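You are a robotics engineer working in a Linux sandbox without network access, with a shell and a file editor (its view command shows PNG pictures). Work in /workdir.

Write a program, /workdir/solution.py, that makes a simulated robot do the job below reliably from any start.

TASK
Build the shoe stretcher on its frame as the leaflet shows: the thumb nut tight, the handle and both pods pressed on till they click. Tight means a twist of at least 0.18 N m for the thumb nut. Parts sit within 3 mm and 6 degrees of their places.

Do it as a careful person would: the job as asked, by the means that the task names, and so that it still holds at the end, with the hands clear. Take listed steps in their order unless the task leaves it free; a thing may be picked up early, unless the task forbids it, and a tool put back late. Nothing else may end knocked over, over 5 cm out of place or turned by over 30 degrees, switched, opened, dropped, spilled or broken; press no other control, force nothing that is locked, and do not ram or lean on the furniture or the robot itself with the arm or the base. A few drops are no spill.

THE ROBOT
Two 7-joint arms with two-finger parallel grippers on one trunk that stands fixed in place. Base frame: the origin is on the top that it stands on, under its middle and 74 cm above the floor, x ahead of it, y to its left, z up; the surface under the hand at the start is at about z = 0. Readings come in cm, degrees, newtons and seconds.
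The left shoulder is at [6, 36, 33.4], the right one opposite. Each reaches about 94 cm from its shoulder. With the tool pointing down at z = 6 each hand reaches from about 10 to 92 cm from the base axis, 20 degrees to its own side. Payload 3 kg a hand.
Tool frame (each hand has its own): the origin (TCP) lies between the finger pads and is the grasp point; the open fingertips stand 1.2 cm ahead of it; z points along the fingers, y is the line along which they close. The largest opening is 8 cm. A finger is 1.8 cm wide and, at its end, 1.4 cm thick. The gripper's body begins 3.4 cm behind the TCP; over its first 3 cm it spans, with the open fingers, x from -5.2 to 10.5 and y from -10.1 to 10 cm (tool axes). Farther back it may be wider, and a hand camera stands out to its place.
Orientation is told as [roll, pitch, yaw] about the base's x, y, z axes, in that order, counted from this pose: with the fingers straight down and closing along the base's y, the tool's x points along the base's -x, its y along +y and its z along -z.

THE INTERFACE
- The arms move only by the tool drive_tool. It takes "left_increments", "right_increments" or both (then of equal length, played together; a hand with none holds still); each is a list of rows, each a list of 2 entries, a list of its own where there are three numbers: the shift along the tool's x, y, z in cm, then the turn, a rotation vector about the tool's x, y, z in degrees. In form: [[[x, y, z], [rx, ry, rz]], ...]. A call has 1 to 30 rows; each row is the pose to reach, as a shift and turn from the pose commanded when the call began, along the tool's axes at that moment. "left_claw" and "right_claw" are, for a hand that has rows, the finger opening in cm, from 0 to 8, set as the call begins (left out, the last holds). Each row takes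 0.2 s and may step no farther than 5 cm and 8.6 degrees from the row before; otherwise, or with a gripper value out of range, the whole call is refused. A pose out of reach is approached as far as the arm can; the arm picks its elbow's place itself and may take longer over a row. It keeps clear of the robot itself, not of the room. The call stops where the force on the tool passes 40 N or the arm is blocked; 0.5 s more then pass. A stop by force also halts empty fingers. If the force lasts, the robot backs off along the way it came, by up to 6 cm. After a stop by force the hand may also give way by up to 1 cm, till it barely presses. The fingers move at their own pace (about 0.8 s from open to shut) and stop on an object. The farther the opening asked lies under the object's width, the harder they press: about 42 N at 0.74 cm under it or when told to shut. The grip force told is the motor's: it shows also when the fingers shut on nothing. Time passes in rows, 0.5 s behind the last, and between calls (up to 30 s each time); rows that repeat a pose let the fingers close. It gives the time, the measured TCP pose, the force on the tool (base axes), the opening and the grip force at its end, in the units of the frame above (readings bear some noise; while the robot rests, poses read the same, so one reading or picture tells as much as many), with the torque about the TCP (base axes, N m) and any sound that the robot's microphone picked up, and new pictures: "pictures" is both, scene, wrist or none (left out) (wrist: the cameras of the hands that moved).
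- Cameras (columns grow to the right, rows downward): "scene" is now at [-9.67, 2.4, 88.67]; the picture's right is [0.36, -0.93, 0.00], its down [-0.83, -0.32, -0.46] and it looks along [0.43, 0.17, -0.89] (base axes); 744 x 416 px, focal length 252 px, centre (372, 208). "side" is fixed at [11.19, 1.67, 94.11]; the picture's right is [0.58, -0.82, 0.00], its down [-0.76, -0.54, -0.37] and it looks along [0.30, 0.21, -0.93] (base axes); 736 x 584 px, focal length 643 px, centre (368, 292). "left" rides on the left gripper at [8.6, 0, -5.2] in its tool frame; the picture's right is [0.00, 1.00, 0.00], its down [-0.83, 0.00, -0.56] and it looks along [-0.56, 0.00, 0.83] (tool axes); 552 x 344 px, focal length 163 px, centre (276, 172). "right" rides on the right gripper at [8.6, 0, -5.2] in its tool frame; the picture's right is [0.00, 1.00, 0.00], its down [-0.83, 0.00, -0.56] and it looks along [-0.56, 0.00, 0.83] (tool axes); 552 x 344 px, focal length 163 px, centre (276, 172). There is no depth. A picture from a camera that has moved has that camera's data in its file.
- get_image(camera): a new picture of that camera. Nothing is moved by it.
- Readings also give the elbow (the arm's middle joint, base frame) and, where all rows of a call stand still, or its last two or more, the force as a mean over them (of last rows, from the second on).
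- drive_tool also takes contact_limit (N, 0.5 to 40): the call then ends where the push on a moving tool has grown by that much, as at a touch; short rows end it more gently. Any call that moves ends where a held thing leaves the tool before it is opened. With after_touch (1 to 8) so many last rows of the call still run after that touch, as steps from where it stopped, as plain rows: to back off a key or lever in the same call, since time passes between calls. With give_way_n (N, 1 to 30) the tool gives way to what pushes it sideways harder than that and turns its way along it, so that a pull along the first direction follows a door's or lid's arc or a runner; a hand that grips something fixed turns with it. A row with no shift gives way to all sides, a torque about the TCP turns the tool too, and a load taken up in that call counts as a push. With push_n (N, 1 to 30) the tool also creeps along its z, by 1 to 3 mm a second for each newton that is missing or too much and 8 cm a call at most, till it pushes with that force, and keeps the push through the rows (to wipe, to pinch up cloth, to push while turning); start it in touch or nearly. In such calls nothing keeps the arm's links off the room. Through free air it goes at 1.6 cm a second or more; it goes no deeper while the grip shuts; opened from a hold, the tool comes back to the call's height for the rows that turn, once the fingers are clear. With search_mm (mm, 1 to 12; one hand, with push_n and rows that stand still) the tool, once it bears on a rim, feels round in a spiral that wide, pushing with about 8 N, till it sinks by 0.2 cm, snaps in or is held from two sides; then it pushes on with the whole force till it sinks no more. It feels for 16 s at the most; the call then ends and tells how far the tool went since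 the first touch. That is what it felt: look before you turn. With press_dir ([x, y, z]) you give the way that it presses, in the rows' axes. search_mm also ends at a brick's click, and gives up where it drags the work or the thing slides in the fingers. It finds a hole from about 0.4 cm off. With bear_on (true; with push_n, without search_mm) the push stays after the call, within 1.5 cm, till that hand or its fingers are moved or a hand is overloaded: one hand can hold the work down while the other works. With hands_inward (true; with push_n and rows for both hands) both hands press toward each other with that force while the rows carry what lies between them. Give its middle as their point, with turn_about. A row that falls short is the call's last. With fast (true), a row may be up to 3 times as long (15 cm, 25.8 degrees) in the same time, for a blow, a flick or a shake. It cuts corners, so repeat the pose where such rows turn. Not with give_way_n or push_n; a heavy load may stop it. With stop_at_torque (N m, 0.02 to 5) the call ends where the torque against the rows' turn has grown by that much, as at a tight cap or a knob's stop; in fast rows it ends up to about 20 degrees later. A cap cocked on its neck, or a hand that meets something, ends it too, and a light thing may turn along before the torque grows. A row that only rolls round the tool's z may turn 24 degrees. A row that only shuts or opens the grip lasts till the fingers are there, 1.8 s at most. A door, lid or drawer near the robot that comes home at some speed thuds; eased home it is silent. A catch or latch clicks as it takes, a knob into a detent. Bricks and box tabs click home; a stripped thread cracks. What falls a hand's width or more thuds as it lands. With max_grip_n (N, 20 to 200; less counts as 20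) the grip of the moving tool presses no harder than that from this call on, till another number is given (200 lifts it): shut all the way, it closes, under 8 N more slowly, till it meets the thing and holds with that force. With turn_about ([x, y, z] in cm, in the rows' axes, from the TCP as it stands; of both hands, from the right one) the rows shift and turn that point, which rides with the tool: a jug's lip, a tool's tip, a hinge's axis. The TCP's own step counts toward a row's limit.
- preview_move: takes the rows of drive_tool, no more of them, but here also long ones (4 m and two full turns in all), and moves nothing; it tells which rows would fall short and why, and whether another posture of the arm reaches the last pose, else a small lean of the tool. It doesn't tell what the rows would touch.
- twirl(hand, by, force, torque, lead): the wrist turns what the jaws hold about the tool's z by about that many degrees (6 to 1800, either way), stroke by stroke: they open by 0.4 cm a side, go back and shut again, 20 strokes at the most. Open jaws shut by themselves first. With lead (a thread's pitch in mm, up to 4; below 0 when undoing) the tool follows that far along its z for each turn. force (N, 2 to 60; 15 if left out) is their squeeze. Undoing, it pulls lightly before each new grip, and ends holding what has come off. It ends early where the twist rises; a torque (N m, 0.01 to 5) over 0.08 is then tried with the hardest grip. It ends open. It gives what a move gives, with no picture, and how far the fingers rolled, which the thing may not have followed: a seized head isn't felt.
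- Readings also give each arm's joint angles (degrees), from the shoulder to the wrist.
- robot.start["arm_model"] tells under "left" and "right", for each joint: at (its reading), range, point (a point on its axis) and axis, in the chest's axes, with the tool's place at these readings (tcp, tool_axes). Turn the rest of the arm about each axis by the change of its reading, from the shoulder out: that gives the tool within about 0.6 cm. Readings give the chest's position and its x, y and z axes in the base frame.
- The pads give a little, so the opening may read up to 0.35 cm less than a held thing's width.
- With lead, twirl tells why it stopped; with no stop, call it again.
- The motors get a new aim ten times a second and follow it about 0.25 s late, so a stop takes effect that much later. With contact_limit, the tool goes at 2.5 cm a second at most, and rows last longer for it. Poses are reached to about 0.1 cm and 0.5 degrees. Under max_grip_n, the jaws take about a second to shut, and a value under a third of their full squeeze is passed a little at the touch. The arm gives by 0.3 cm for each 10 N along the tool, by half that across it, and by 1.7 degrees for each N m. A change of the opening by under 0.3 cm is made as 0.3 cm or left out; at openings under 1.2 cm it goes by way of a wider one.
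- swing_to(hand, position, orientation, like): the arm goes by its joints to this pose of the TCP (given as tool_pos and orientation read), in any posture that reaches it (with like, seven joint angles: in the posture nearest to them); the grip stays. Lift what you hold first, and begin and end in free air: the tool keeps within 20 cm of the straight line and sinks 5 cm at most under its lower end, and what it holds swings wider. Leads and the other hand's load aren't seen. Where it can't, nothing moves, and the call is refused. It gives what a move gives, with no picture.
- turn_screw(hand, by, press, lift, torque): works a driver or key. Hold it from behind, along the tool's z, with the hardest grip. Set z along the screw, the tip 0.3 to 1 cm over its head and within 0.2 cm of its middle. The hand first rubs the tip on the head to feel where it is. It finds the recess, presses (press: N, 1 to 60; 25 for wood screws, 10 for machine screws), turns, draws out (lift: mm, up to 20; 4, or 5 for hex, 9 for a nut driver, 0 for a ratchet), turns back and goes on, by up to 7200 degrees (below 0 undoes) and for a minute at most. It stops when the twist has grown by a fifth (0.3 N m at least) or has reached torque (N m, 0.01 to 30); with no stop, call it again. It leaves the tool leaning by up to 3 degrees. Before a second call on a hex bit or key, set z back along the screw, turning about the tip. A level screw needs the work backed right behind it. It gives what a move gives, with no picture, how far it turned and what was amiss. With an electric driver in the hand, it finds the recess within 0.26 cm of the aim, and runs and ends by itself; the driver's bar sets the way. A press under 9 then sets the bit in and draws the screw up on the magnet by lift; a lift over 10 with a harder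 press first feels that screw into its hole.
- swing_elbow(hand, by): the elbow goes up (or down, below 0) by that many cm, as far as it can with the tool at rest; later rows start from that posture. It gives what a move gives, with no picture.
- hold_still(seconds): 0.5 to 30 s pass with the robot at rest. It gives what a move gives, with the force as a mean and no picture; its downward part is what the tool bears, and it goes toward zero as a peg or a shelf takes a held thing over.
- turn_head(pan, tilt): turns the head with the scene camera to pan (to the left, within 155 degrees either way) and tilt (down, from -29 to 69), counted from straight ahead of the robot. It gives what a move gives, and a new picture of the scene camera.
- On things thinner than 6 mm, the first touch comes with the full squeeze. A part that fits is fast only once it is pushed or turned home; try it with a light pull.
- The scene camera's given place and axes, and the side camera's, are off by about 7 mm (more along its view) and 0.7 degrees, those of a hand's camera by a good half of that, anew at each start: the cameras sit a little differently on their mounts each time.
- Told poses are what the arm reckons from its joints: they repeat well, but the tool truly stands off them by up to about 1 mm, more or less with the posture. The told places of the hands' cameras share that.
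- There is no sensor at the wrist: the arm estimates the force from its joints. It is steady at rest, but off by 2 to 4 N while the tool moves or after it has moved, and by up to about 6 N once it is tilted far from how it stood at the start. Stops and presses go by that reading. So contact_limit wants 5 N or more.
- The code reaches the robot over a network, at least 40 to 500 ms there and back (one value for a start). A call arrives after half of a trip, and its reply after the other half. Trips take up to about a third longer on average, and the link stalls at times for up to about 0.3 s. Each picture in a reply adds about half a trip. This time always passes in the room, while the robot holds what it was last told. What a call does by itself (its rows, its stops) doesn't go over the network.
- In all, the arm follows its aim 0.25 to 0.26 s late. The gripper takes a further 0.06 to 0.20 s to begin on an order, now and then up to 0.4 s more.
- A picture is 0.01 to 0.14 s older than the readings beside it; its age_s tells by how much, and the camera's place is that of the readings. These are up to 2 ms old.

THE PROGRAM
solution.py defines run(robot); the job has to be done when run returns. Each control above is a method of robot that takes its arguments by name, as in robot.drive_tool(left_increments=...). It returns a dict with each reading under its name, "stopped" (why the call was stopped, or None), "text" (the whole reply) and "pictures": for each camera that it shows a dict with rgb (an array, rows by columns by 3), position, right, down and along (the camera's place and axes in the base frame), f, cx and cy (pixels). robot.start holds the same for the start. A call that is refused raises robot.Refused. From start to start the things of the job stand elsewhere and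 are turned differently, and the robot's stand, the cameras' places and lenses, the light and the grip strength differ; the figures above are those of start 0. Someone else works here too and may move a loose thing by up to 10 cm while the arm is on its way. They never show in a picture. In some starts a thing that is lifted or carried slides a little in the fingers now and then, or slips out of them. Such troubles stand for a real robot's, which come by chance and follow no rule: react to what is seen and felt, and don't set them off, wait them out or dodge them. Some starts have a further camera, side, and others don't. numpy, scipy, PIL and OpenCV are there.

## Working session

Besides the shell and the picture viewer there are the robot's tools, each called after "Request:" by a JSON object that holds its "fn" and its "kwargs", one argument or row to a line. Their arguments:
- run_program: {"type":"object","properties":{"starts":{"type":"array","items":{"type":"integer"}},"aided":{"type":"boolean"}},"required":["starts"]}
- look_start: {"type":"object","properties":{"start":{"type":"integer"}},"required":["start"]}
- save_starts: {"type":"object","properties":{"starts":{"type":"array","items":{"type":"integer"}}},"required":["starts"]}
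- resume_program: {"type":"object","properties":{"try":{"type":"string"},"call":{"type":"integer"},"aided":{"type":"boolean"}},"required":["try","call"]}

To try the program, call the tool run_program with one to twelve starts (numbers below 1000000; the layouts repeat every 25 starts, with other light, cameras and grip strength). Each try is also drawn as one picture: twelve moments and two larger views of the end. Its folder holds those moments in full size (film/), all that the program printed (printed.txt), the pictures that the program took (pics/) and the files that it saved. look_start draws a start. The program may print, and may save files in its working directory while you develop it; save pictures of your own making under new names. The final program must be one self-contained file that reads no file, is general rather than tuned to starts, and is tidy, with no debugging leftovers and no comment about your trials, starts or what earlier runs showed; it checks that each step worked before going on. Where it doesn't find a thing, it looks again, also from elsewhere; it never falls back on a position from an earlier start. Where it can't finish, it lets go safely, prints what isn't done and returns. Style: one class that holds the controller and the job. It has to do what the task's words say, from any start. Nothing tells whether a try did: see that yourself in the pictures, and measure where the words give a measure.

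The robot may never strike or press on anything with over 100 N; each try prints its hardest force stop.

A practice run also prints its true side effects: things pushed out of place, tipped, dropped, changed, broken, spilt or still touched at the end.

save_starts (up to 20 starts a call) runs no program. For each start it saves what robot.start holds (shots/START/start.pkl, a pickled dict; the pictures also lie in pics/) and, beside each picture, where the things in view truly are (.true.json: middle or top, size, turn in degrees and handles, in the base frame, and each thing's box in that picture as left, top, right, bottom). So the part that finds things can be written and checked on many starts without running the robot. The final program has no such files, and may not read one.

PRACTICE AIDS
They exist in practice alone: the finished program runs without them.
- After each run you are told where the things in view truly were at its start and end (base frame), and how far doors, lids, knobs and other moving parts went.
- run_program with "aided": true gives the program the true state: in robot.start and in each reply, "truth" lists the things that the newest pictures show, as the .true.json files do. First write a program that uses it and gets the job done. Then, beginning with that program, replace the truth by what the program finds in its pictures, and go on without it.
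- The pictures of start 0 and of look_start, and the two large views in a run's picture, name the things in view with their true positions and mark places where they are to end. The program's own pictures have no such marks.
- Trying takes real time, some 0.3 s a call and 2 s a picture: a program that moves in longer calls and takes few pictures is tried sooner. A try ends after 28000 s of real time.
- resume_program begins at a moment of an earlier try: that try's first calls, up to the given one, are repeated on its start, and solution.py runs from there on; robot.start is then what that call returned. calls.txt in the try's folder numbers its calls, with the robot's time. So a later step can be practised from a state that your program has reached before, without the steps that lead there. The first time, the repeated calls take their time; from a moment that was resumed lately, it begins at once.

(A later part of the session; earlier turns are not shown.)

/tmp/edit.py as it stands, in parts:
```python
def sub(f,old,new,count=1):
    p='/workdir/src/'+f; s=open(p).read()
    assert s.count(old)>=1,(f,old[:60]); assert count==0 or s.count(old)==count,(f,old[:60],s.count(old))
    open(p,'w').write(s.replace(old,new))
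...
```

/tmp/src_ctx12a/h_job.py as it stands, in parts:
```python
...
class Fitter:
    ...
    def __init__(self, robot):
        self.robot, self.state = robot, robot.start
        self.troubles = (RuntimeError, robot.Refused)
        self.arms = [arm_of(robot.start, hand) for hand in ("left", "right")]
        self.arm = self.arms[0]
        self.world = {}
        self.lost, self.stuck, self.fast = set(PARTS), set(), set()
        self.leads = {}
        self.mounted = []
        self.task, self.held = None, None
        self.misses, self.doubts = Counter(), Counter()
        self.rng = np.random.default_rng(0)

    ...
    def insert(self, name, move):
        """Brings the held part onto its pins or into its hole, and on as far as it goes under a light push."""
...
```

```bash
cd /workdir; cat src/a_math.py src/b_shapes.py src/c_arm.py src/e_parts.py
```

```text
"""Builds the shoe stretcher on its frame with two arms and their hand cameras.

Lengths are in cm, angles in degrees. A pose is a 4 x 4 matrix. Every part is a small mesh; it is
found and measured by matching the edges of that mesh with the pictures.
"""
import re
from collections import Counter
from contextlib import suppress
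from itertools import islice, product
from types import SimpleNamespace as Record

import cv2
import numpy as np
from numpy.linalg import inv, norm
from scipy.spatial.transform import Rotation


# ---------------------------------------------------------------- poses

def unit(v):
    return v / (norm(v, axis=-1, keepdims=True) + 1e-12)


def pose(shift=(0, 0, 0), roll=0, pitch=0, yaw=0):
    T = np.eye(4)
    T[:3, :3] = Rotation.from_euler("xyz", [roll, pitch, yaw], degrees=True).as_matrix()
    T[:3, 3] = shift
    return T


def nudge(step):
    """The pose of a shift and a rotation vector."""
    T = np.eye(4)
    T[:3, :3] = Rotation.from_rotvec(step[3:], degrees=True).as_matrix()
    T[:3, 3] = step[:3]
    return T


def step_of(T):
    return np.r_[T[:3, 3], Rotation.from_matrix(T[:3, :3]).as_rotvec(degrees=True)]


def apart(A, B):
    """Distance and angle between two poses."""
    step = step_of(inv(A) @ B)
    return norm(step[:3]), norm(step[3:])


def turns_between(As, Bs):
    """The angles between all poses of one row and all of another."""
    return np.degrees(np.arccos(np.clip((np.einsum("aij,bij->ab", As[:, :3, :3], Bs[:, :3, :3]) - 1) / 2, -1, 1)))


def carry(T, points):
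    """Points moved by a pose, or by each of a row of poses."""
    shift = T[:3, 3] if T.ndim == 2 else T[:, None, :3, 3]
    return np.asarray(points, float) @ T[..., :3, :3].swapaxes(-1, -2) + shift


def shifted(T, shift):
    """Poses shifted in the base frame; a row of shifts makes a row of poses."""
    T = T + np.zeros(np.shape(shift)[:-1] + (1, 1))
    T[..., :3, 3] += shift
    return T


def raised(T, height):
    return shifted(T, (0, 0, height))


def at_height(T, z):
    return raised(T, z - T[2, 3])


def heading(T):
    return np.degrees(np.arctan2(T[1, 0], T[0, 0]))


def levelled(T, before, after):
    """T turned by the least angle that takes one direction of the base frame to another."""
    axis = np.cross(before, after)
    turned = nudge(np.r_[0, 0, 0, unit(axis) * np.degrees(np.arctan2(norm(axis), before @ after))]) @ T
    turned[:3, 3] = T[:3, 3]
    return turned


def line(A, B, cm, degrees):
    """Poses from A (left out) to B in even steps no longer than those given."""
    step = step_of(inv(A) @ B)
    count = int(np.ceil(max(norm(step[:3]) / cm, norm(step[3:]) / degrees, 1e-3)))
    return [A @ nudge(step * (i + 1) / count) for i in range(count)]


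UP = np.array([0, 0, 1.0])
UPRIGHT = np.eye(4)[None]
DOWN = np.diag([-1.0, 1, -1, 1])
FLIP = np.diag([-1.0, -1, 1, 1])


def tool_pose(position, roll=0, pitch=0, yaw=0):
    return pose(position, roll, pitch, yaw) @ DOWN



# ---------------------------------------------------------------- meshes

def lathe(profile, at=(0, 0, 0), sides=16):
    """Rings round z from pairs of radius and height."""
    angle = np.arange(sides) * 2 * np.pi / sides
    return np.array([np.c_[r * np.cos(angle), r * np.sin(angle), np.full(sides, z)] for r, z in profile]) + at


def along_x(rings):
    return rings[..., [2, 0, 1]]


def prism(outline, low, high):
    return np.array([np.c_[outline, np.full(len(outline), z)] for z in (low, high)], float)


def box(x0, x1, y0, y1, z0, z1):
    return prism([(x0, y0), (x1, y0), (x1, y1), (x0, y1)], z0, z1)


def mirrored(xs, ys):
    return np.r_[np.c_[xs, ys], np.c_[xs, np.negative(ys)][::-1]]


def rim(x, y, z, radius, slope=(0, 0)):
    """The mouth of a hole that opens upward."""
    ring = lathe([(radius, 0)])[0]
    ring[:, 2] = ring[:, :2] @ slope
    return ring + (x, y, z)


def faces(rings):
    """Triangles of a closed stack of rings, and its edges, each with its ends and the normals on both sides."""
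    ends = [np.broadcast_to(ring.mean(0), ring.shape)[None] for ring in (rings[0], rings[-1])]
    grid = np.concatenate([ends[0], rings, ends[1]])
    turn = np.roll(grid, -1, 1)
    area = np.cross(turn[1:] - grid[:-1], grid[1:] - turn[:-1])
    out = 1 if (area * grid[1:]).sum() > 0 else -1
    normal = out * unit(area)
    triangles = [np.stack(corners[::out], 2).reshape(-1, 3, 3)
                 for corners in ((grid[:-1], turn[:-1], turn[1:]), (grid[:-1], turn[1:], grid[1:]))]
    edges = [np.stack(edge, 2).reshape(-1, 4, 3)
             for edge in ((grid[1:-1], turn[1:-1], normal[:-1], normal[1:]),
                          (grid[1:-2], grid[2:-1], normal[1:-1], np.roll(normal, 1, 1)[1:-1]))]
    return np.concatenate(triangles), np.concatenate(edges)


def edge_samples(edges, is_rim, spacing):
    """Points along edges, with the planes on both sides and how squarely both must face an eye to show a crease."""
    length = norm(edges[:, 1] - edges[:, 0], axis=1)
    count = np.ceil(length / spacing - 1e-3).astype(int)
    share = np.concatenate([(np.arange(n) + 0.5) / n for n in count if n])[:, None]
    start, end, left, right = np.repeat(edges, count, 0).transpose(1, 0, 2)
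    point, is_rim = start + share * (end - start), np.repeat(is_rim, count)
    planes = [np.float32(np.c_[normal, -(normal * point).sum(1)].T) for normal in (left, right)]
    return Record(point=point, tangent=unit(end - start), length=np.repeat(length / np.maximum(count, 1), count),
                  left=planes[0], right=planes[1], is_rim=is_rim,
                  least=np.float32(np.select([is_rim, (left * right).sum(1) < 0.55], [0.3, 0.1], 9)))


def skin(triangles, spacing):
    """Points spread evenly over triangles, and their normals."""
    area = np.cross(triangles[:, 1] - triangles[:, 0], triangles[:, 2] - triangles[:, 0])
    total = np.cumsum(norm(area, axis=1)) / 2
    which = np.searchsorted(total, np.arange(spacing ** 2 / 2, total[-1], spacing ** 2))
    a, b = np.outer([0.7548776662, 0.5698402910], np.arange(len(which))) % 1
    a, b = np.where(a + b > 1, [1 - a, 1 - b], [a, b])
    return np.einsum("in,nij->nj", [1 - a - b, a, b], triangles[which]), unit(area[which])


def mesh(painted, rims=(), bulk=()):
    """A thing made of solids, listed by paint. Bulk hides things and is in the way, but is not matched."""
    solids = [(paint, *faces(rings)) for paint, group in painted.items() for rings in group]
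    edges = [solid[2] for solid in solids]
    plain = sum(map(len, edges))
    for ring in rims:
        turn = np.roll(ring, -1, 0)
        normal = np.broadcast_to(unit(np.cross(ring - ring.mean(0), turn - ring).sum(0)), ring.shape)
        edges.append(np.stack([ring, turn, normal, normal], 1))
    edges = np.concatenate(edges)
    is_rim = np.arange(len(edges)) >= plain
    triangles = np.concatenate([solid[1] for solid in solids] + [faces(rings)[0] for rings in bulk])
    triangles = triangles[norm(np.cross(*np.diff(triangles, axis=1).transpose(1, 0, 2)), axis=1) > 1e-6]
    low, high = triangles.min((0, 1)), triangles.max((0, 1))
    size = norm(high - low)
    coats = {paint: skin(np.concatenate([s[1] for s in solids if s[0] == paint]), 0.3 * size ** 0.55) for paint in painted}
    fine = edge_samples(edges, is_rim, 0.35)
    return Record(triangles=triangles, fine=fine, coarse=edge_samples(edges, is_rim, 0.5 + size / 16), coats=coats,
                  cloud=np.r_[skin(triangles, 0.16)[0], fine.point], hull=np.r_[skin(triangles, 0.7)[0], fine.point[fine.least < 1]],
                  centre=(low + high) / 2, half=(high - low) / 2, radius=size / 2)


# ---------------------------------------------------------------- the things of the job

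def toe_half(side, socket):
    """x runs toward the toe, y from the inner face. The sections are quarters of rounded ovals, cut off at the top."""
    top = 4.4
    xs = np.array([-6.99, -5.8, -4.27, -3, -1.7, -0.8, 0.3, 1.8, 3.2, 4.5, 5.6, 6.4, 6.97])
    heights = [6.41, 5.83, 5.48, 4.97, 4.44, 3.96, 3.49, 3.07, 2.76, 2.53, 2.34, 2.08, 1.7]
    widths = [2.37, 2.45, 2.95, 3.31, 3.64, 3.79, 3.8, 3.67, 3.46, 2.92, 2.3, 1.57, 0.76]
    setbacks = [0, 0, 0, 0.14, 0.28, 0.34, 0.37, 0.36, 0.34, 0.25, 0.11, 0, 0]
    powers = 2 / np.interp(xs, [-7, -1.7, 2], [2.21, 2.45, 2.8])
    chamfers = np.interp(xs, [-7, -4.27], [0.7, 0])
    rings = []
    for x, height, width, setback, power, inner in zip(xs, heights, widths, setbacks, powers, chamfers):
        angle = np.linspace(0, min(np.arcsin(min(top / height, 1) ** (1 / power)), 1.35), 8)
        rings.append(np.c_[np.full(10, x), side * np.r_[inner, width * np.cos(angle) ** power, inner + setback],
                           np.r_[0, height * np.sin(angle) ** power, min(height, top)]])
    rims = [rim(-4.44, side * 1.18, top, 0.33), rim(4.16, side * 0.89, 2.54, 0.32, (-0.18, -0.14 * side)), rim(*socket, 0.28)]
    return mesh({"wood": [np.array(rings)]}, rims)


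def heel_block():
    bottom = mirrored([2.83, 0.98, -0.52, -1.66, -2.41, -2.69], [2.81, 2.83, 2.7, 2.18, 1.36, 0.42])
    top = mirrored([2.85, 1.11, -0.27, -1.3, -1.88, -2.16], [2.32, 2.4, 2.3, 1.89, 1.25, 0.48])
    body = np.array([np.c_[bottom, np.zeros(12)], np.c_[top, np.full(12, 4.4)]])
    slot = np.array([(2.84, -0.5, 0), (2.84, 0.5, 0), (2.84, 0.5, 2.9), (2.84, -0.5, 2.9)])
    return mesh({"wood": [body]}, [rim(0.05, y, 4.4, 0.32) for y in (-1.3, 1.3)] + [slot])


def stretcher_frame():
    """x runs toward the toe; the origin lies on the table under the middle of the plate."""
    def pin(x, y, top, radius=0.275):
        return lathe([(radius, 1.4), (radius, top - 0.2), (0.1, top)], (x, y, 0), 12)

    steel = [box(-11.55, 11.55, -2.08, 2.08, 1.1, 1.4), pin(4.12, 0, 6.9, 0.29)]
    tray = [box(-12.8, 12.8, -3.3, 3.3, 0, 1)]
    for side in (-1, 1):
        steel += [pin(-7.28, 1.3 * side, 5.6), pin(1.92, 1.6 * side, 6.3), pin(10.5, 1.3 * side, 3.1)]
        tray += [box(-10.65, 10.65, 2.15 * side, 3.3 * side, 1, 1.38), box(11.6 * side, 12.8 * side, -2.95, 2.95, 1, 1.38)]
    for x in FORKS:
        prong = np.array([(0.45, 3.4), (1.09, 3.4), (1.09, 4.8), (0.69, 4.8), (0.45, 4.35)])
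        steel += [box(x - 0.3, x + 0.3, -1.09, 1.09, 1.4, 3.4)]
        steel += [along_x(prism(prong * (side, 1), x - 0.3, x + 0.3)) for side in (-1, 1)]
    return mesh({"steel": steel}, bulk=tray)


def cone_spindle():
    shaft = [(0.24, -8.35), (0.39, -8.1), (0.39, 3.55), (0.79, 3.55), (0.79, 3.85), (0.39, 3.85),
             (0.39, 4.67), (0.79, 4.67), (0.79, 5), (0.39, 5), (0.39, 5.5)]
    return mesh({"steel": [along_x(lathe(shaft))], "brass": [along_x(lathe([(0.94, 5.5), (0.98, 5.76), (0.29, 8.45)]))]})


def round_part(paint, profile, bores=()):
    """x runs the way that the part is pushed on. Bores: pairs of radius and x."""
    rims = [along_x(rim(0, 0, x, radius))[::int(np.sign(x))] for radius, x in bores]
    return mesh({paint: [along_x(lathe(profile, sides=20))]}, rims)


POD = [(0.15, -1.14), (0.46, -1.05), (0.68, -0.86), (0.8, -0.57), (0.79, 0.27), (0.25, 0.27), (0.25, 1), (0.13, 1.16)]
FORKS = (-11.18, -2.27)
SOCKETS = {"white pod": (0.95, 2.08, 2.7), "blue pod": (1.96, -2.08, 2.4)}
SHAPES = {
    "frame": stretcher_frame(),
    "left half": toe_half(1, SOCKETS["white pod"]),
    "right half": toe_half(-1, SOCKETS["blue pod"]),
    "spindle": cone_spindle(),
    "heel": heel_block(),
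    "yoke": mesh({"steel": [prism(mirrored([-1.91, -0.52, 1.93], [2.24, 2.26, 0.69]), -0.15, 0.15)]},
                 [rim(-1.14, 1.6, 0.15, 0.325), rim(-1.14, -1.6, 0.15, 0.325), rim(1.06, 0, 0.15, 0.34)]),
    "nut": round_part("brass", [(1.27, -0.7), (1.27, 0.26), (0.66, 0.26), (0.66, 0.7)], [(0.3, -0.7), (0.3, 0.7)]),
    "wheel": round_part("red", [(1.92, -0.7), (1.92, 0.7)], [(0.45, -0.7), (0.45, 0.7)]),
    "handle": round_part("black", [(0.5, -2.31), (0.92, -2.16), (1.15, -1.98), (1.23, -1.75), (1.23, 2.33)], [(0.41, 2.33)]),
    "white pod": round_part("white", POD),
    "blue pod": round_part("blue", POD),
    "rest": mesh({"wood": [box(-16.7, 9.4, -2.6, 2.6, 0, 0.4), box(-14.5, -12.1, -1.6, 1.6, 0.4, 2.1)]
                  + [box(*span, -0.8, 0.8, 0.4, 2.3) for span in ((-6.6, -5.6), (1.9, 2.9), (6.4, 7.2))]}),
    "board": mesh({"wood": [box(-8.9, 16.1, -3, 3, 0, 0.4), box(-7.5, -5.3, -1.3, 1.3, 0.4, 2), box(-1, 0.6, -0.8, 0.8, 0.4, 1.6)]
                   + [lathe([(0.7, 0.4), (0.7, 2.1)], (x, 0, 0)) for x in (9.6, 14.2)]}),
}

# ---------------------------------------------------------------- arm kinematics

COLUMN_RADII = np.array([9.6, 9.6, 6.7, 5.3, 8.1, 8.3, 12, 12, 9, 14])
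LIMB_RADII = np.array([6.5, 6, 5.5, 4, 2.9, 4.9, 7.2, 5, 5, 4.5, 4.2, 4.2, 1.8, 3, 3])


def arm_of(start, hand):
    """An arm's joints in the base frame, and the mount of its camera."""
    model, chest = start["arm_model"][hand], start["chest position"]
    tool = pose(np.add(model["tcp"], chest))
    tool[:3, :3] = Rotation.from_matrix(np.transpose(model["tool_axes"])).as_matrix()
    axis, point = unit(np.array(model["axis"], float)), np.add(model["point"], chest)
    cross = np.cross(np.eye(3), axis[:, None])
    low, high = np.transpose(model["range"])
    mount = inv(tool_pose(start[f"{hand}_tool_pos"], *start[f"{hand}_orientation"])) @ camera_pose(start["pictures"][hand])
    return Record(hand=hand, at=np.array(model["at"]), low=low, high=high, axis=axis, cross=cross, square=cross @ cross,
                  point=point, base=point[0, :2], side=-np.sign(axis[0, 2]), tool=tool, mount=mount, mishaps=[])


def forward(arm, joints):
    """Tool poses, joint points and joint axes for rows of joint angles."""
    angle = np.radians(joints - arm.at)[..., None, None]
    turns = np.eye(3) + np.sin(angle) * arm.cross + (1 - np.cos(angle)) * arm.square
    R, t = np.tile(np.eye(3), (len(joints), 1, 1)), np.zeros((len(joints), 3))
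    points, axes = [], []
    for i in range(7):
        points.append(R @ arm.point[i] + t)
        axes.append(R @ arm.axis[i])
        R = R @ turns[:, i]
        t = points[-1] - R @ arm.point[i]
    tool = np.tile(np.eye(4), (len(joints), 1, 1))
    tool[:, :3, :3], tool[:, :3, 3] = R @ arm.tool[:3, :3], R @ arm.tool[:3, 3] + t
    return tool, np.stack(points, 1), np.stack(axes, 1)


def inverse(arm, goal, joints, rounds):
    """Moves rows of joint angles by least steps toward a tool pose; tells which of them got there."""
    low, high = arm.low + 1.5, arm.high - 1.5
    for remaining in range(rounds, -1, -1):
        tool, points, axes = forward(arm, joints)
        turn = Rotation.from_matrix(goal[:3, :3] @ tool[:, :3, :3].transpose(0, 2, 1)).as_rotvec()
        error = np.c_[goal[:3, 3] - tool[:, :3, 3], 20 * turn]
        there = norm(error, axis=1) < 0.15
        if there.all() or not remaining:
            return joints, there
        J = np.concatenate([np.cross(axes, tool[:, None, :3, 3] - points), 20 * axes], 2)
        J = J * np.where((joints <= low) | (joints >= high), 0.2, 1)[..., None]
        move = np.degrees(J @ np.linalg.solve(J.transpose(0, 2, 1) @ J + np.eye(6), error[..., None]))[..., 0]
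        move *= np.minimum(1, 30 / (np.abs(move).max(1, keepdims=True) + 1e-9))
        joints = np.clip(joints + move, low, high)


def arm_balls(arm, joints):
    """Centres of the balls that fill both arms' columns (COLUMN_RADII) and this arm from the elbow on (LIMB_RADII)."""
    tool, point, axis = forward(arm, joints)
    shoulder, wrist = point[:, 1], point[:, 5]
    column = [shoulder - (0, 0, h) for h in (27, 21, 15, 9)] + [shoulder + s * axis[:, 1] for s in (-6, 6)]
    column += [shoulder * (1, -1, 1) - (0, 0, h) for h in (27, 21, 15, 0)]
    limb = [point[:, 3]] + [wrist + back * arm.side * axis[:, 4] - aside * axis[:, 5]
                            for back, aside in ((28, 0), (22, 0), (15, 5), (8, 6.6), (0, 7), (0, 0))]
    hand = [(0, 0, -24), (0, 0, -19), (0, 0, -14), (0, -7, -6.5), (0, 7, -6.5), (8, 0, -6), (0, -3.5, -1), (0, 3.5, -1)]
    return np.stack(column, 1), np.concatenate([np.stack(limb, 1), carry(tool, hand)], 1)


def postures(arm, tool):
    """Different sets of joint angles that reach a tool pose."""
    x, y, _ = tool[:3, 3] - arm.point[0]
    bearing = arm.side * np.degrees(np.arctan2(y, x))
    wrists = ((0, 60), (-70, 25), (70, 25))
    seeds = [(swing - bearing, 15, -swing, 130, *wrist, roll) for swing, wrist, roll in product(range(-70, 71, 35), wrists, (-160, -45, 70))]
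    joints, there = inverse(arm, tool, np.clip(seeds, arm.low, arm.high), 14)
    return joints[there & ((np.abs(joints[:, 4]) < 100) | (joints[:, 5] > 15))]

# ---------------------------------------------------------------- how the parts are held and where they go

def grips(point, width, slack, yaw=0, leans=(0,), rolls=(0,), cost=0, firm=True, proud=0):
    """Tool poses in a part's axes, with the camera on either side; a leaning tool keeps its lowest corner as high.

    Only a firm grip serves for mounting. With the part on its seat, the fingers may reach by proud into the assembly.
    """
    found = []
    for lean, roll, flip in product(leans, rolls, (np.eye(4), FLIP)):
        lift = 0.9 * np.sin(np.radians(abs(lean))) - 1.2 * (1 - np.cos(np.radians(lean)))
        tool = pose(np.add(point, (0, 0, lift)), yaw=yaw) @ pose(roll=roll) @ pose(pitch=lean) @ DOWN @ flip
        found.append(Record(tool=tool, holds=inv(tool), width=width, opening=min(width + slack, 8), firm=firm, proud=proud,
                            play=0.05 + 0.05 * width if firm else 0.7, cost=cost + abs(lean) / 12 + abs(roll) / 8))
    return found


def spins(step, ends=(0,)):
    return [pose(roll=roll, yaw=yaw) for roll in range(0, 360, step) for yaw in ends]


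def part(seat, lead, gate, entry, press, grips, stances, alike=UPRIGHT, way=(0, 0, -1), drop=0, lax=0.9):
    """Seat and way are in the frame's axes; the rest is in the part's own.

    lead: the point that meets a pin or a hole first, at gate before the seat; it has to go in by entry.
    press: the point to press on. drop: how far over its seat it is let go. lax: the angle that it may be off.
    """
    return Record(seat=seat, lead=np.array(lead, float), gate=gate, entry=entry, press=np.array(press, float), grips=grips,
                  stances=np.array(stances), alike=np.array(alike), way=np.array(way, float), drop=drop, lax=lax)


GATE_GAP = 0.35
RUN_UP = 0.6
LEANS = (0, -15, 15, -30, 30, -45, 45)
HALVES = ("left half", "right half")
CLICKING = ("handle", *SOCKETS)


def half_part(side):
    """Only deep grips hold a toe half. They leave no room for a finger at the seat, so it slides down the last of the way."""
    holds = []
    for x, y, z, width, cost in ((1.2, 1.95, 2, 3.55, 0), (2.8, 1.8, 1.7, 3.35, 1), (-3.6, 1.5, 2.3, 3, 0)):
        holds += grips((x, side * y, z), width, 2, leans=LEANS[:3], cost=cost, firm=x > 0, proud=0.1)
        holds += grips((x, side * y, z), width, 2, leans=LEANS[3:], cost=cost + 1, firm=False)
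    return part(pose((6.36, side * 0.42, 1.4)), (-4.44, side * 1.18, 0), 4.9, 0.6, (-6.1, side * 1.3, 4.4), holds, UPRIGHT, drop=2.9)


def pod_part(name, side):
    holds = [grip for cost, proud in ((-1, 0.36), (1, 0.52))
             for grip in grips((-1.15, 0, 0.55), 1.5, 1.3, leans=(-12, -16), cost=cost, proud=proud)]
    for z, cost in ((0.58, 0), (0.85, 2)):
        holds += grips((-0.3, 0, z), 1.5, 1.1, leans=LEANS, cost=cost, firm=False)
        for yaw in range(15, 180, 15):
            holds += grips((-0.15, 0, z), 2, 1.1, yaw, LEANS, cost=cost + 3, firm=False)
    seat = pose(np.add((6.36, side * 0.42, 1.67), SOCKETS[name]), pitch=90)
    return part(seat, (1.16, 0, 0), 0.9, 0.5, (-1.14, 0, 0), holds, [pose((0, 0, 0.8))], spins(10), lax=4)


NUT_ON_TABLE = pose((0, 0, 0.7), pitch=90)
NUT_GRIPS = (grips((0, 0, 1.5), 2.4, 1.2) + grips((0, 0, 1.4), 2.4, 1, leans=LEANS, cost=0.5, firm=False)
             + grips((0, 0, 1.85), 2.4, 1, leans=(0, -10, 10, -20, 20, -30, 30), cost=2, firm=False))
SPINDLE_GRIPS = (grips((0.6, 0, 0.62), 0.7, 1.8, proud=3) + grips((4.3, 0, 0.95), 1.5, 1.4, leans=LEANS, cost=1)
                 + grips((0.3, 0, 0.62), 0.7, 1.6, leans=LEANS, cost=1) + grips((-2.6, 0, 0.62), 0.7, 1.6, leans=LEANS, cost=5))
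HEEL_GRIPS = (grips((1.2, 0, 3.2), 5.3, 2.2, leans=LEANS[:5])
              + [grip for (z, leans), (x, yaw) in product(((4.15, LEANS[:1]), (3.7, LEANS[1:5])), ((1.2, 0), (0.3, 90)))
                 for grip in grips((x, 0, z), 5.2, 2.1, yaw, leans, cost=1.5, firm=not yaw)])
YOKE_GRIPS = (grips((-1.2, 0, 0.8), 4.5, 1.5, leans=LEANS[:3], proud=0.3) + grips((0, 0, 0.85), 3.8, 0.9, 90, cost=1, proud=0.4)
              + grips((-1.2, 0, 0.45), 4.5, 1.2, leans=LEANS[:3], rolls=(-10, 10), firm=False)
              + [grip for x, y, width, yaw in ((-1.2, 0, 4.5, 0), (0, 0, 3.8, 90), (-0.68, -0.33, 4.5, -33), (-0.68, 0.33, 4.5, 33))
                 for lean in LEANS[:5] for grip in grips((x, y, 1.11), width, 1.2, yaw, [lean], cost=4 + abs(3 * y), firm=not (lean or y))])
WHEEL_GRIPS = grips((0, 0, 0.5), 3.6, 1.6, leans=LEANS[:3])
HANDLE_GRIPS = (grips((-0.6, 0, 0.82), 2.3, 1.4, leans=LEANS) + grips((-1.85, 0, 0.3), 2.3, 1.4, leans=LEANS, cost=0.5)
                + grips((0, 0, 0.82), 4.6, 1.2, 90, LEANS, firm=False))

PARTS = {
    "left half": half_part(1),
    "right half": half_part(-1),
    "spindle": part(pose((-6.53, 0, 3.8)), (4.26, 0, 0), 1.8, 1.1, (1, 0, 0), SPINDLE_GRIPS,
                    [pose((0, 0, 2.65)), pose((0, 0, 0.75), pitch=-2.4)], spins(15), lax=0.6),
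    "heel": part(pose((-7.33, 0, 1.4)), (0.05, 0, 0), 4.2, 0.6, (0.05, 0, 4.4), HEEL_GRIPS, UPRIGHT),
    "yoke": part(pose((3.06, 0, 5.95)), (0, 0, -0.15), 1.1, 0.55, (-0.6, 0, 0.15), YOKE_GRIPS,
                 [pose((0, 0, 1.75)), pose((0, 0, 0.15))], drop=0.45, lax=1.5),
    "nut": part(pose((4.12, 0, 6.8), pitch=90), (0.7, 0, 0), 0.8, 0.2, (-0.7, 0, 0),
                [Record(**{**vars(grip), "tool": inv(NUT_ON_TABLE) @ grip.tool, "holds": grip.holds @ NUT_ON_TABLE}) for grip in NUT_GRIPS],
                [NUT_ON_TABLE], spins(15), lax=1.5),
    "wheel": part(pose((-12.38, 0, 3.8)), (0, 0, 0), 3.2, 0.7, (-0.7, 0, 1.3), WHEEL_GRIPS,
                  [pose((0, 0, 3.4)), pose((0, 0, 1.92))], spins(15, (0, 180)), (1, 0, 0), lax=1.5),
    "handle": part(pose((-15.8, 0, 3.8)), (2.33, 0, 0), 1.4, 0.7, (-2.31, 0, 0), HANDLE_GRIPS,
                   [pose((0, 0, 2.58)), pose((0, 0, 1.23))], spins(10), (1, 0, 0), lax=1.5),
    "white pod": pod_part("white pod", 1),
    "blue pod": pod_part("blue pod", -1),
}
ORDER = list(PARTS)
HOLDERS = {"spindle": ("rest", 0), "handle": ("rest", -13.75), "yoke": ("board", 0), "wheel": ("board", -6.4)}


def fallen(name, turns, *pinches):
    """How a part may lie after a fall (roll and pitch), and how to pinch it then (a point, an axis and the width there).

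    A part that can't be set right in one go is first turned into the first of these poses.
    """
    poses = [pose(roll=roll, pitch=pitch) for roll, pitch in turns]
    return Record(poses=[raised(T, -carry(T, SHAPES[name].hull)[:, 2].min()) for T in poses], pinches=pinches)


FALLEN = {
    **{name: fallen(name, [(0, -90), (90 * side, 0), (-128 * side, 7)], ((1.5, 1.85 * side, 1.3), 1, 3.6),
                    ((0.8, 1.7 * side, 1.65), 2, 3.3), ((2.8, 1.6 * side, 1.4), 2, 2.8)) for name, side in zip(HALVES, (1, -1))},
    "spindle": fallen("spindle", [], ((0.6, 0, 0), 1, 0.7)),
    "heel": fallen("heel", [(0, 90), (95, -4), (-95, -4), (180, 0)], ((1, 0, 2.2), 1, 5.3), ((0.2, 0, 2.2), 0, 5.3), ((0.5, 0, 2.2), 2, 4.4)),
    "yoke": fallen("yoke", [], ((-1.2, 0, 0), 1, 4.5), ((0, 0, 0), 0, 3.8)),
    "nut": fallen("nut", [(0, 0), (0, 46), (0, -90)], ((-0.2, 0, 0), 1, 2.4)),
    "wheel": fallen("wheel", [(0, 90)], ((0, 0, 0), 1, 3.7)),
    "handle": fallen("handle", [(0, 90)], ((0, 0, 0), 1, 2.3)),
    **{name: fallen(name, [(0, -48), (0, -80)], ((-0.3, 0, 0), 1, 1.5)) for name in SOCKETS},
}
```

```bash
cd /workdir; grep -n -i -E "start|trial|run[s ]|earlier|debug|TODO|open\(|np\.load|pickle|truth" src/*.py | grep -v "start)" | head -50; grep -n "#" src/*.py | head -60
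```

```text
src/b_shapes.py:55:    start, end, left, right = np.repeat(edges, count, 0).transpose(1, 0, 2)
src/b_shapes.py:98:    """x runs toward the toe, y from the inner face. The sections are quarters of rounded ovals, cut off at the top."""
src/b_shapes.py:124:    """x runs toward the toe; the origin lies on the table under the middle of the plate."""
src/b_shapes.py:147:    """x runs the way that the part is pushed on. Bores: pairs of radius and x."""
src/c_arm.py:8:def arm_of(start, hand):
src/c_arm.py:10:    model, chest = start["arm_model"][hand], start["chest position"]
src/c_arm.py:16:    mount = inv(tool_pose(start[f"{hand}_tool_pos"], *start[f"{hand}_orientation"])) @ camera_pose(start["pictures"][hand])
src/d_vision.py:56:    """For each pixel, how clearly an edge runs near it, as a vector of the doubled angle of its normal."""
src/f_plan.py:402:        starts = [(cramp(arm, whole, take[None], grip.opening, grip.opening)[0], arm, take, grip)
src/f_plan.py:404:        starts = [start for start in starts if start[0] < np.inf]
src/f_plan.py:405:        if not starts:
src/f_plan.py:411:        for tight, arm, take, grip in starts if goals.min() < np.inf else ():
src/g_see.py:155:def best_fit(name, starts, view, world, spread, pivot):
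src/g_see.py:156:    """The support and the pose of the best fit of a part to one picture. The first of the starts is the likeliest."""
src/g_see.py:157:    shape, covers = SHAPES[name], covers_of(world, name, starts[0][:3, 3])
src/g_see.py:158:    fits = [refine(shape, start, [view], covers, spread, (0.4, 0.3, 0.2, 0.15, 0.15), pivot) for start in starts]
src/g_see.py:169:    starts = [view.tool @ change @ inv(view.tool) @ T for change in changes]
src/g_see.py:170:    return best_fit(name, starts, view, world, (0.08, 0.05, 0.02 + max(slides) / 4, 1.5, 4, 1.5), view.tool)
src/g_see.py:176:    starts = [shifted(seat, -way * gap) for gap in np.arange(0, PARTS[name].gate + 0.2, 0.45)]
src/g_see.py:177:    starts += [fork @ pose((slide, 0, 0), pitch=-9) @ inv(fork) @ seat for slide in (-0.4, 0.4) if name == "spindle"]
src/g_see.py:179:    return best_fit(name, starts, view, world, np.r_[0.05 + 0.25 * np.abs(way), 1.5, 1.5, 1.5], lead)
src/h_job.py:19:        self.robot, self.state = robot, robot.start
src/h_job.py:21:        self.arms = [arm_of(robot.start, hand) for hand in ("left", "right")]
src/h_job.py:311:            self.ease(shifted(start, slide), 12)
src/h_job.py:434:        start = self.visit(np.array([tool_pose(touch - 2 * way, yaw=heading(self.world["frame"]) + yaw)
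src/h_job.py:436:        self.ease(shifted(start, 2.1 * way))
src/h_job.py:441:        self.move(start, raised(start, 2))
src/a_math.py:18:# ---------------------------------------------------------------- poses
src/b_shapes.py:3:# ---------------------------------------------------------------- meshes
src/b_shapes.py:95:# ---------------------------------------------------------------- the things of the job
src/c_arm.py:2:# ---------------------------------------------------------------- arm kinematics
src/d_vision.py:3:# ---------------------------------------------------------------- pictures
src/d_vision.py:8:# Ranges of brightness, warmth (red against blue) and purple (both against green), as logarithms against the table top.
src/d_vision.py:95:# ---------------------------------------------------------------- measuring a pose
src/d_vision.py:213:# ---------------------------------------------------------------- finding a thing
src/e_parts.py:2:# ---------------------------------------------------------------- how the parts are held and where they go
src/f_plan.py:2:# ---------------------------------------------------------------- keeping clear
src/f_plan.py:173:# ---------------------------------------------------------------- choosing a move
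src/g_see.py:2:# ---------------------------------------------------------------- telling where the parts are
src/h_job.py:3:# ---------------------------------------------------------------- the robot at work
src/h_job.py:31:    # ------------------------------------------------------------ moving
src/h_job.py:152:    # ------------------------------------------------------------ looking
src/h_job.py:282:    # ------------------------------------------------------------ taking and putting down
src/h_job.py:363:    # ------------------------------------------------------------ mounting
src/h_job.py:500:    # ------------------------------------------------------------ the job
```

```bash
cd /workdir; python - <<'E'
import sys; sys.path.insert(0,'/tmp')
from edit import *
sub('h_job.py','self.troubles = (RuntimeError, robot.Refused)','self.troubles = (RuntimeError, ValueError, robot.Refused)')
E
./mk.sh; python dev/lint.py solution.py; tail -5 solution.py; cp solution.py /tmp/final_a.py; md5sum solution.py
```

```text
2021 solution.py
undefined set()
unused ['__init__']
self? set()
        print(f"Not done: {', '.join(missing)}." if missing else "The shoe stretcher is built.")


def run(robot):
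    Fitter(robot).run()
96f0c9514d5feba3bbbae606873afe41  solution.py
```

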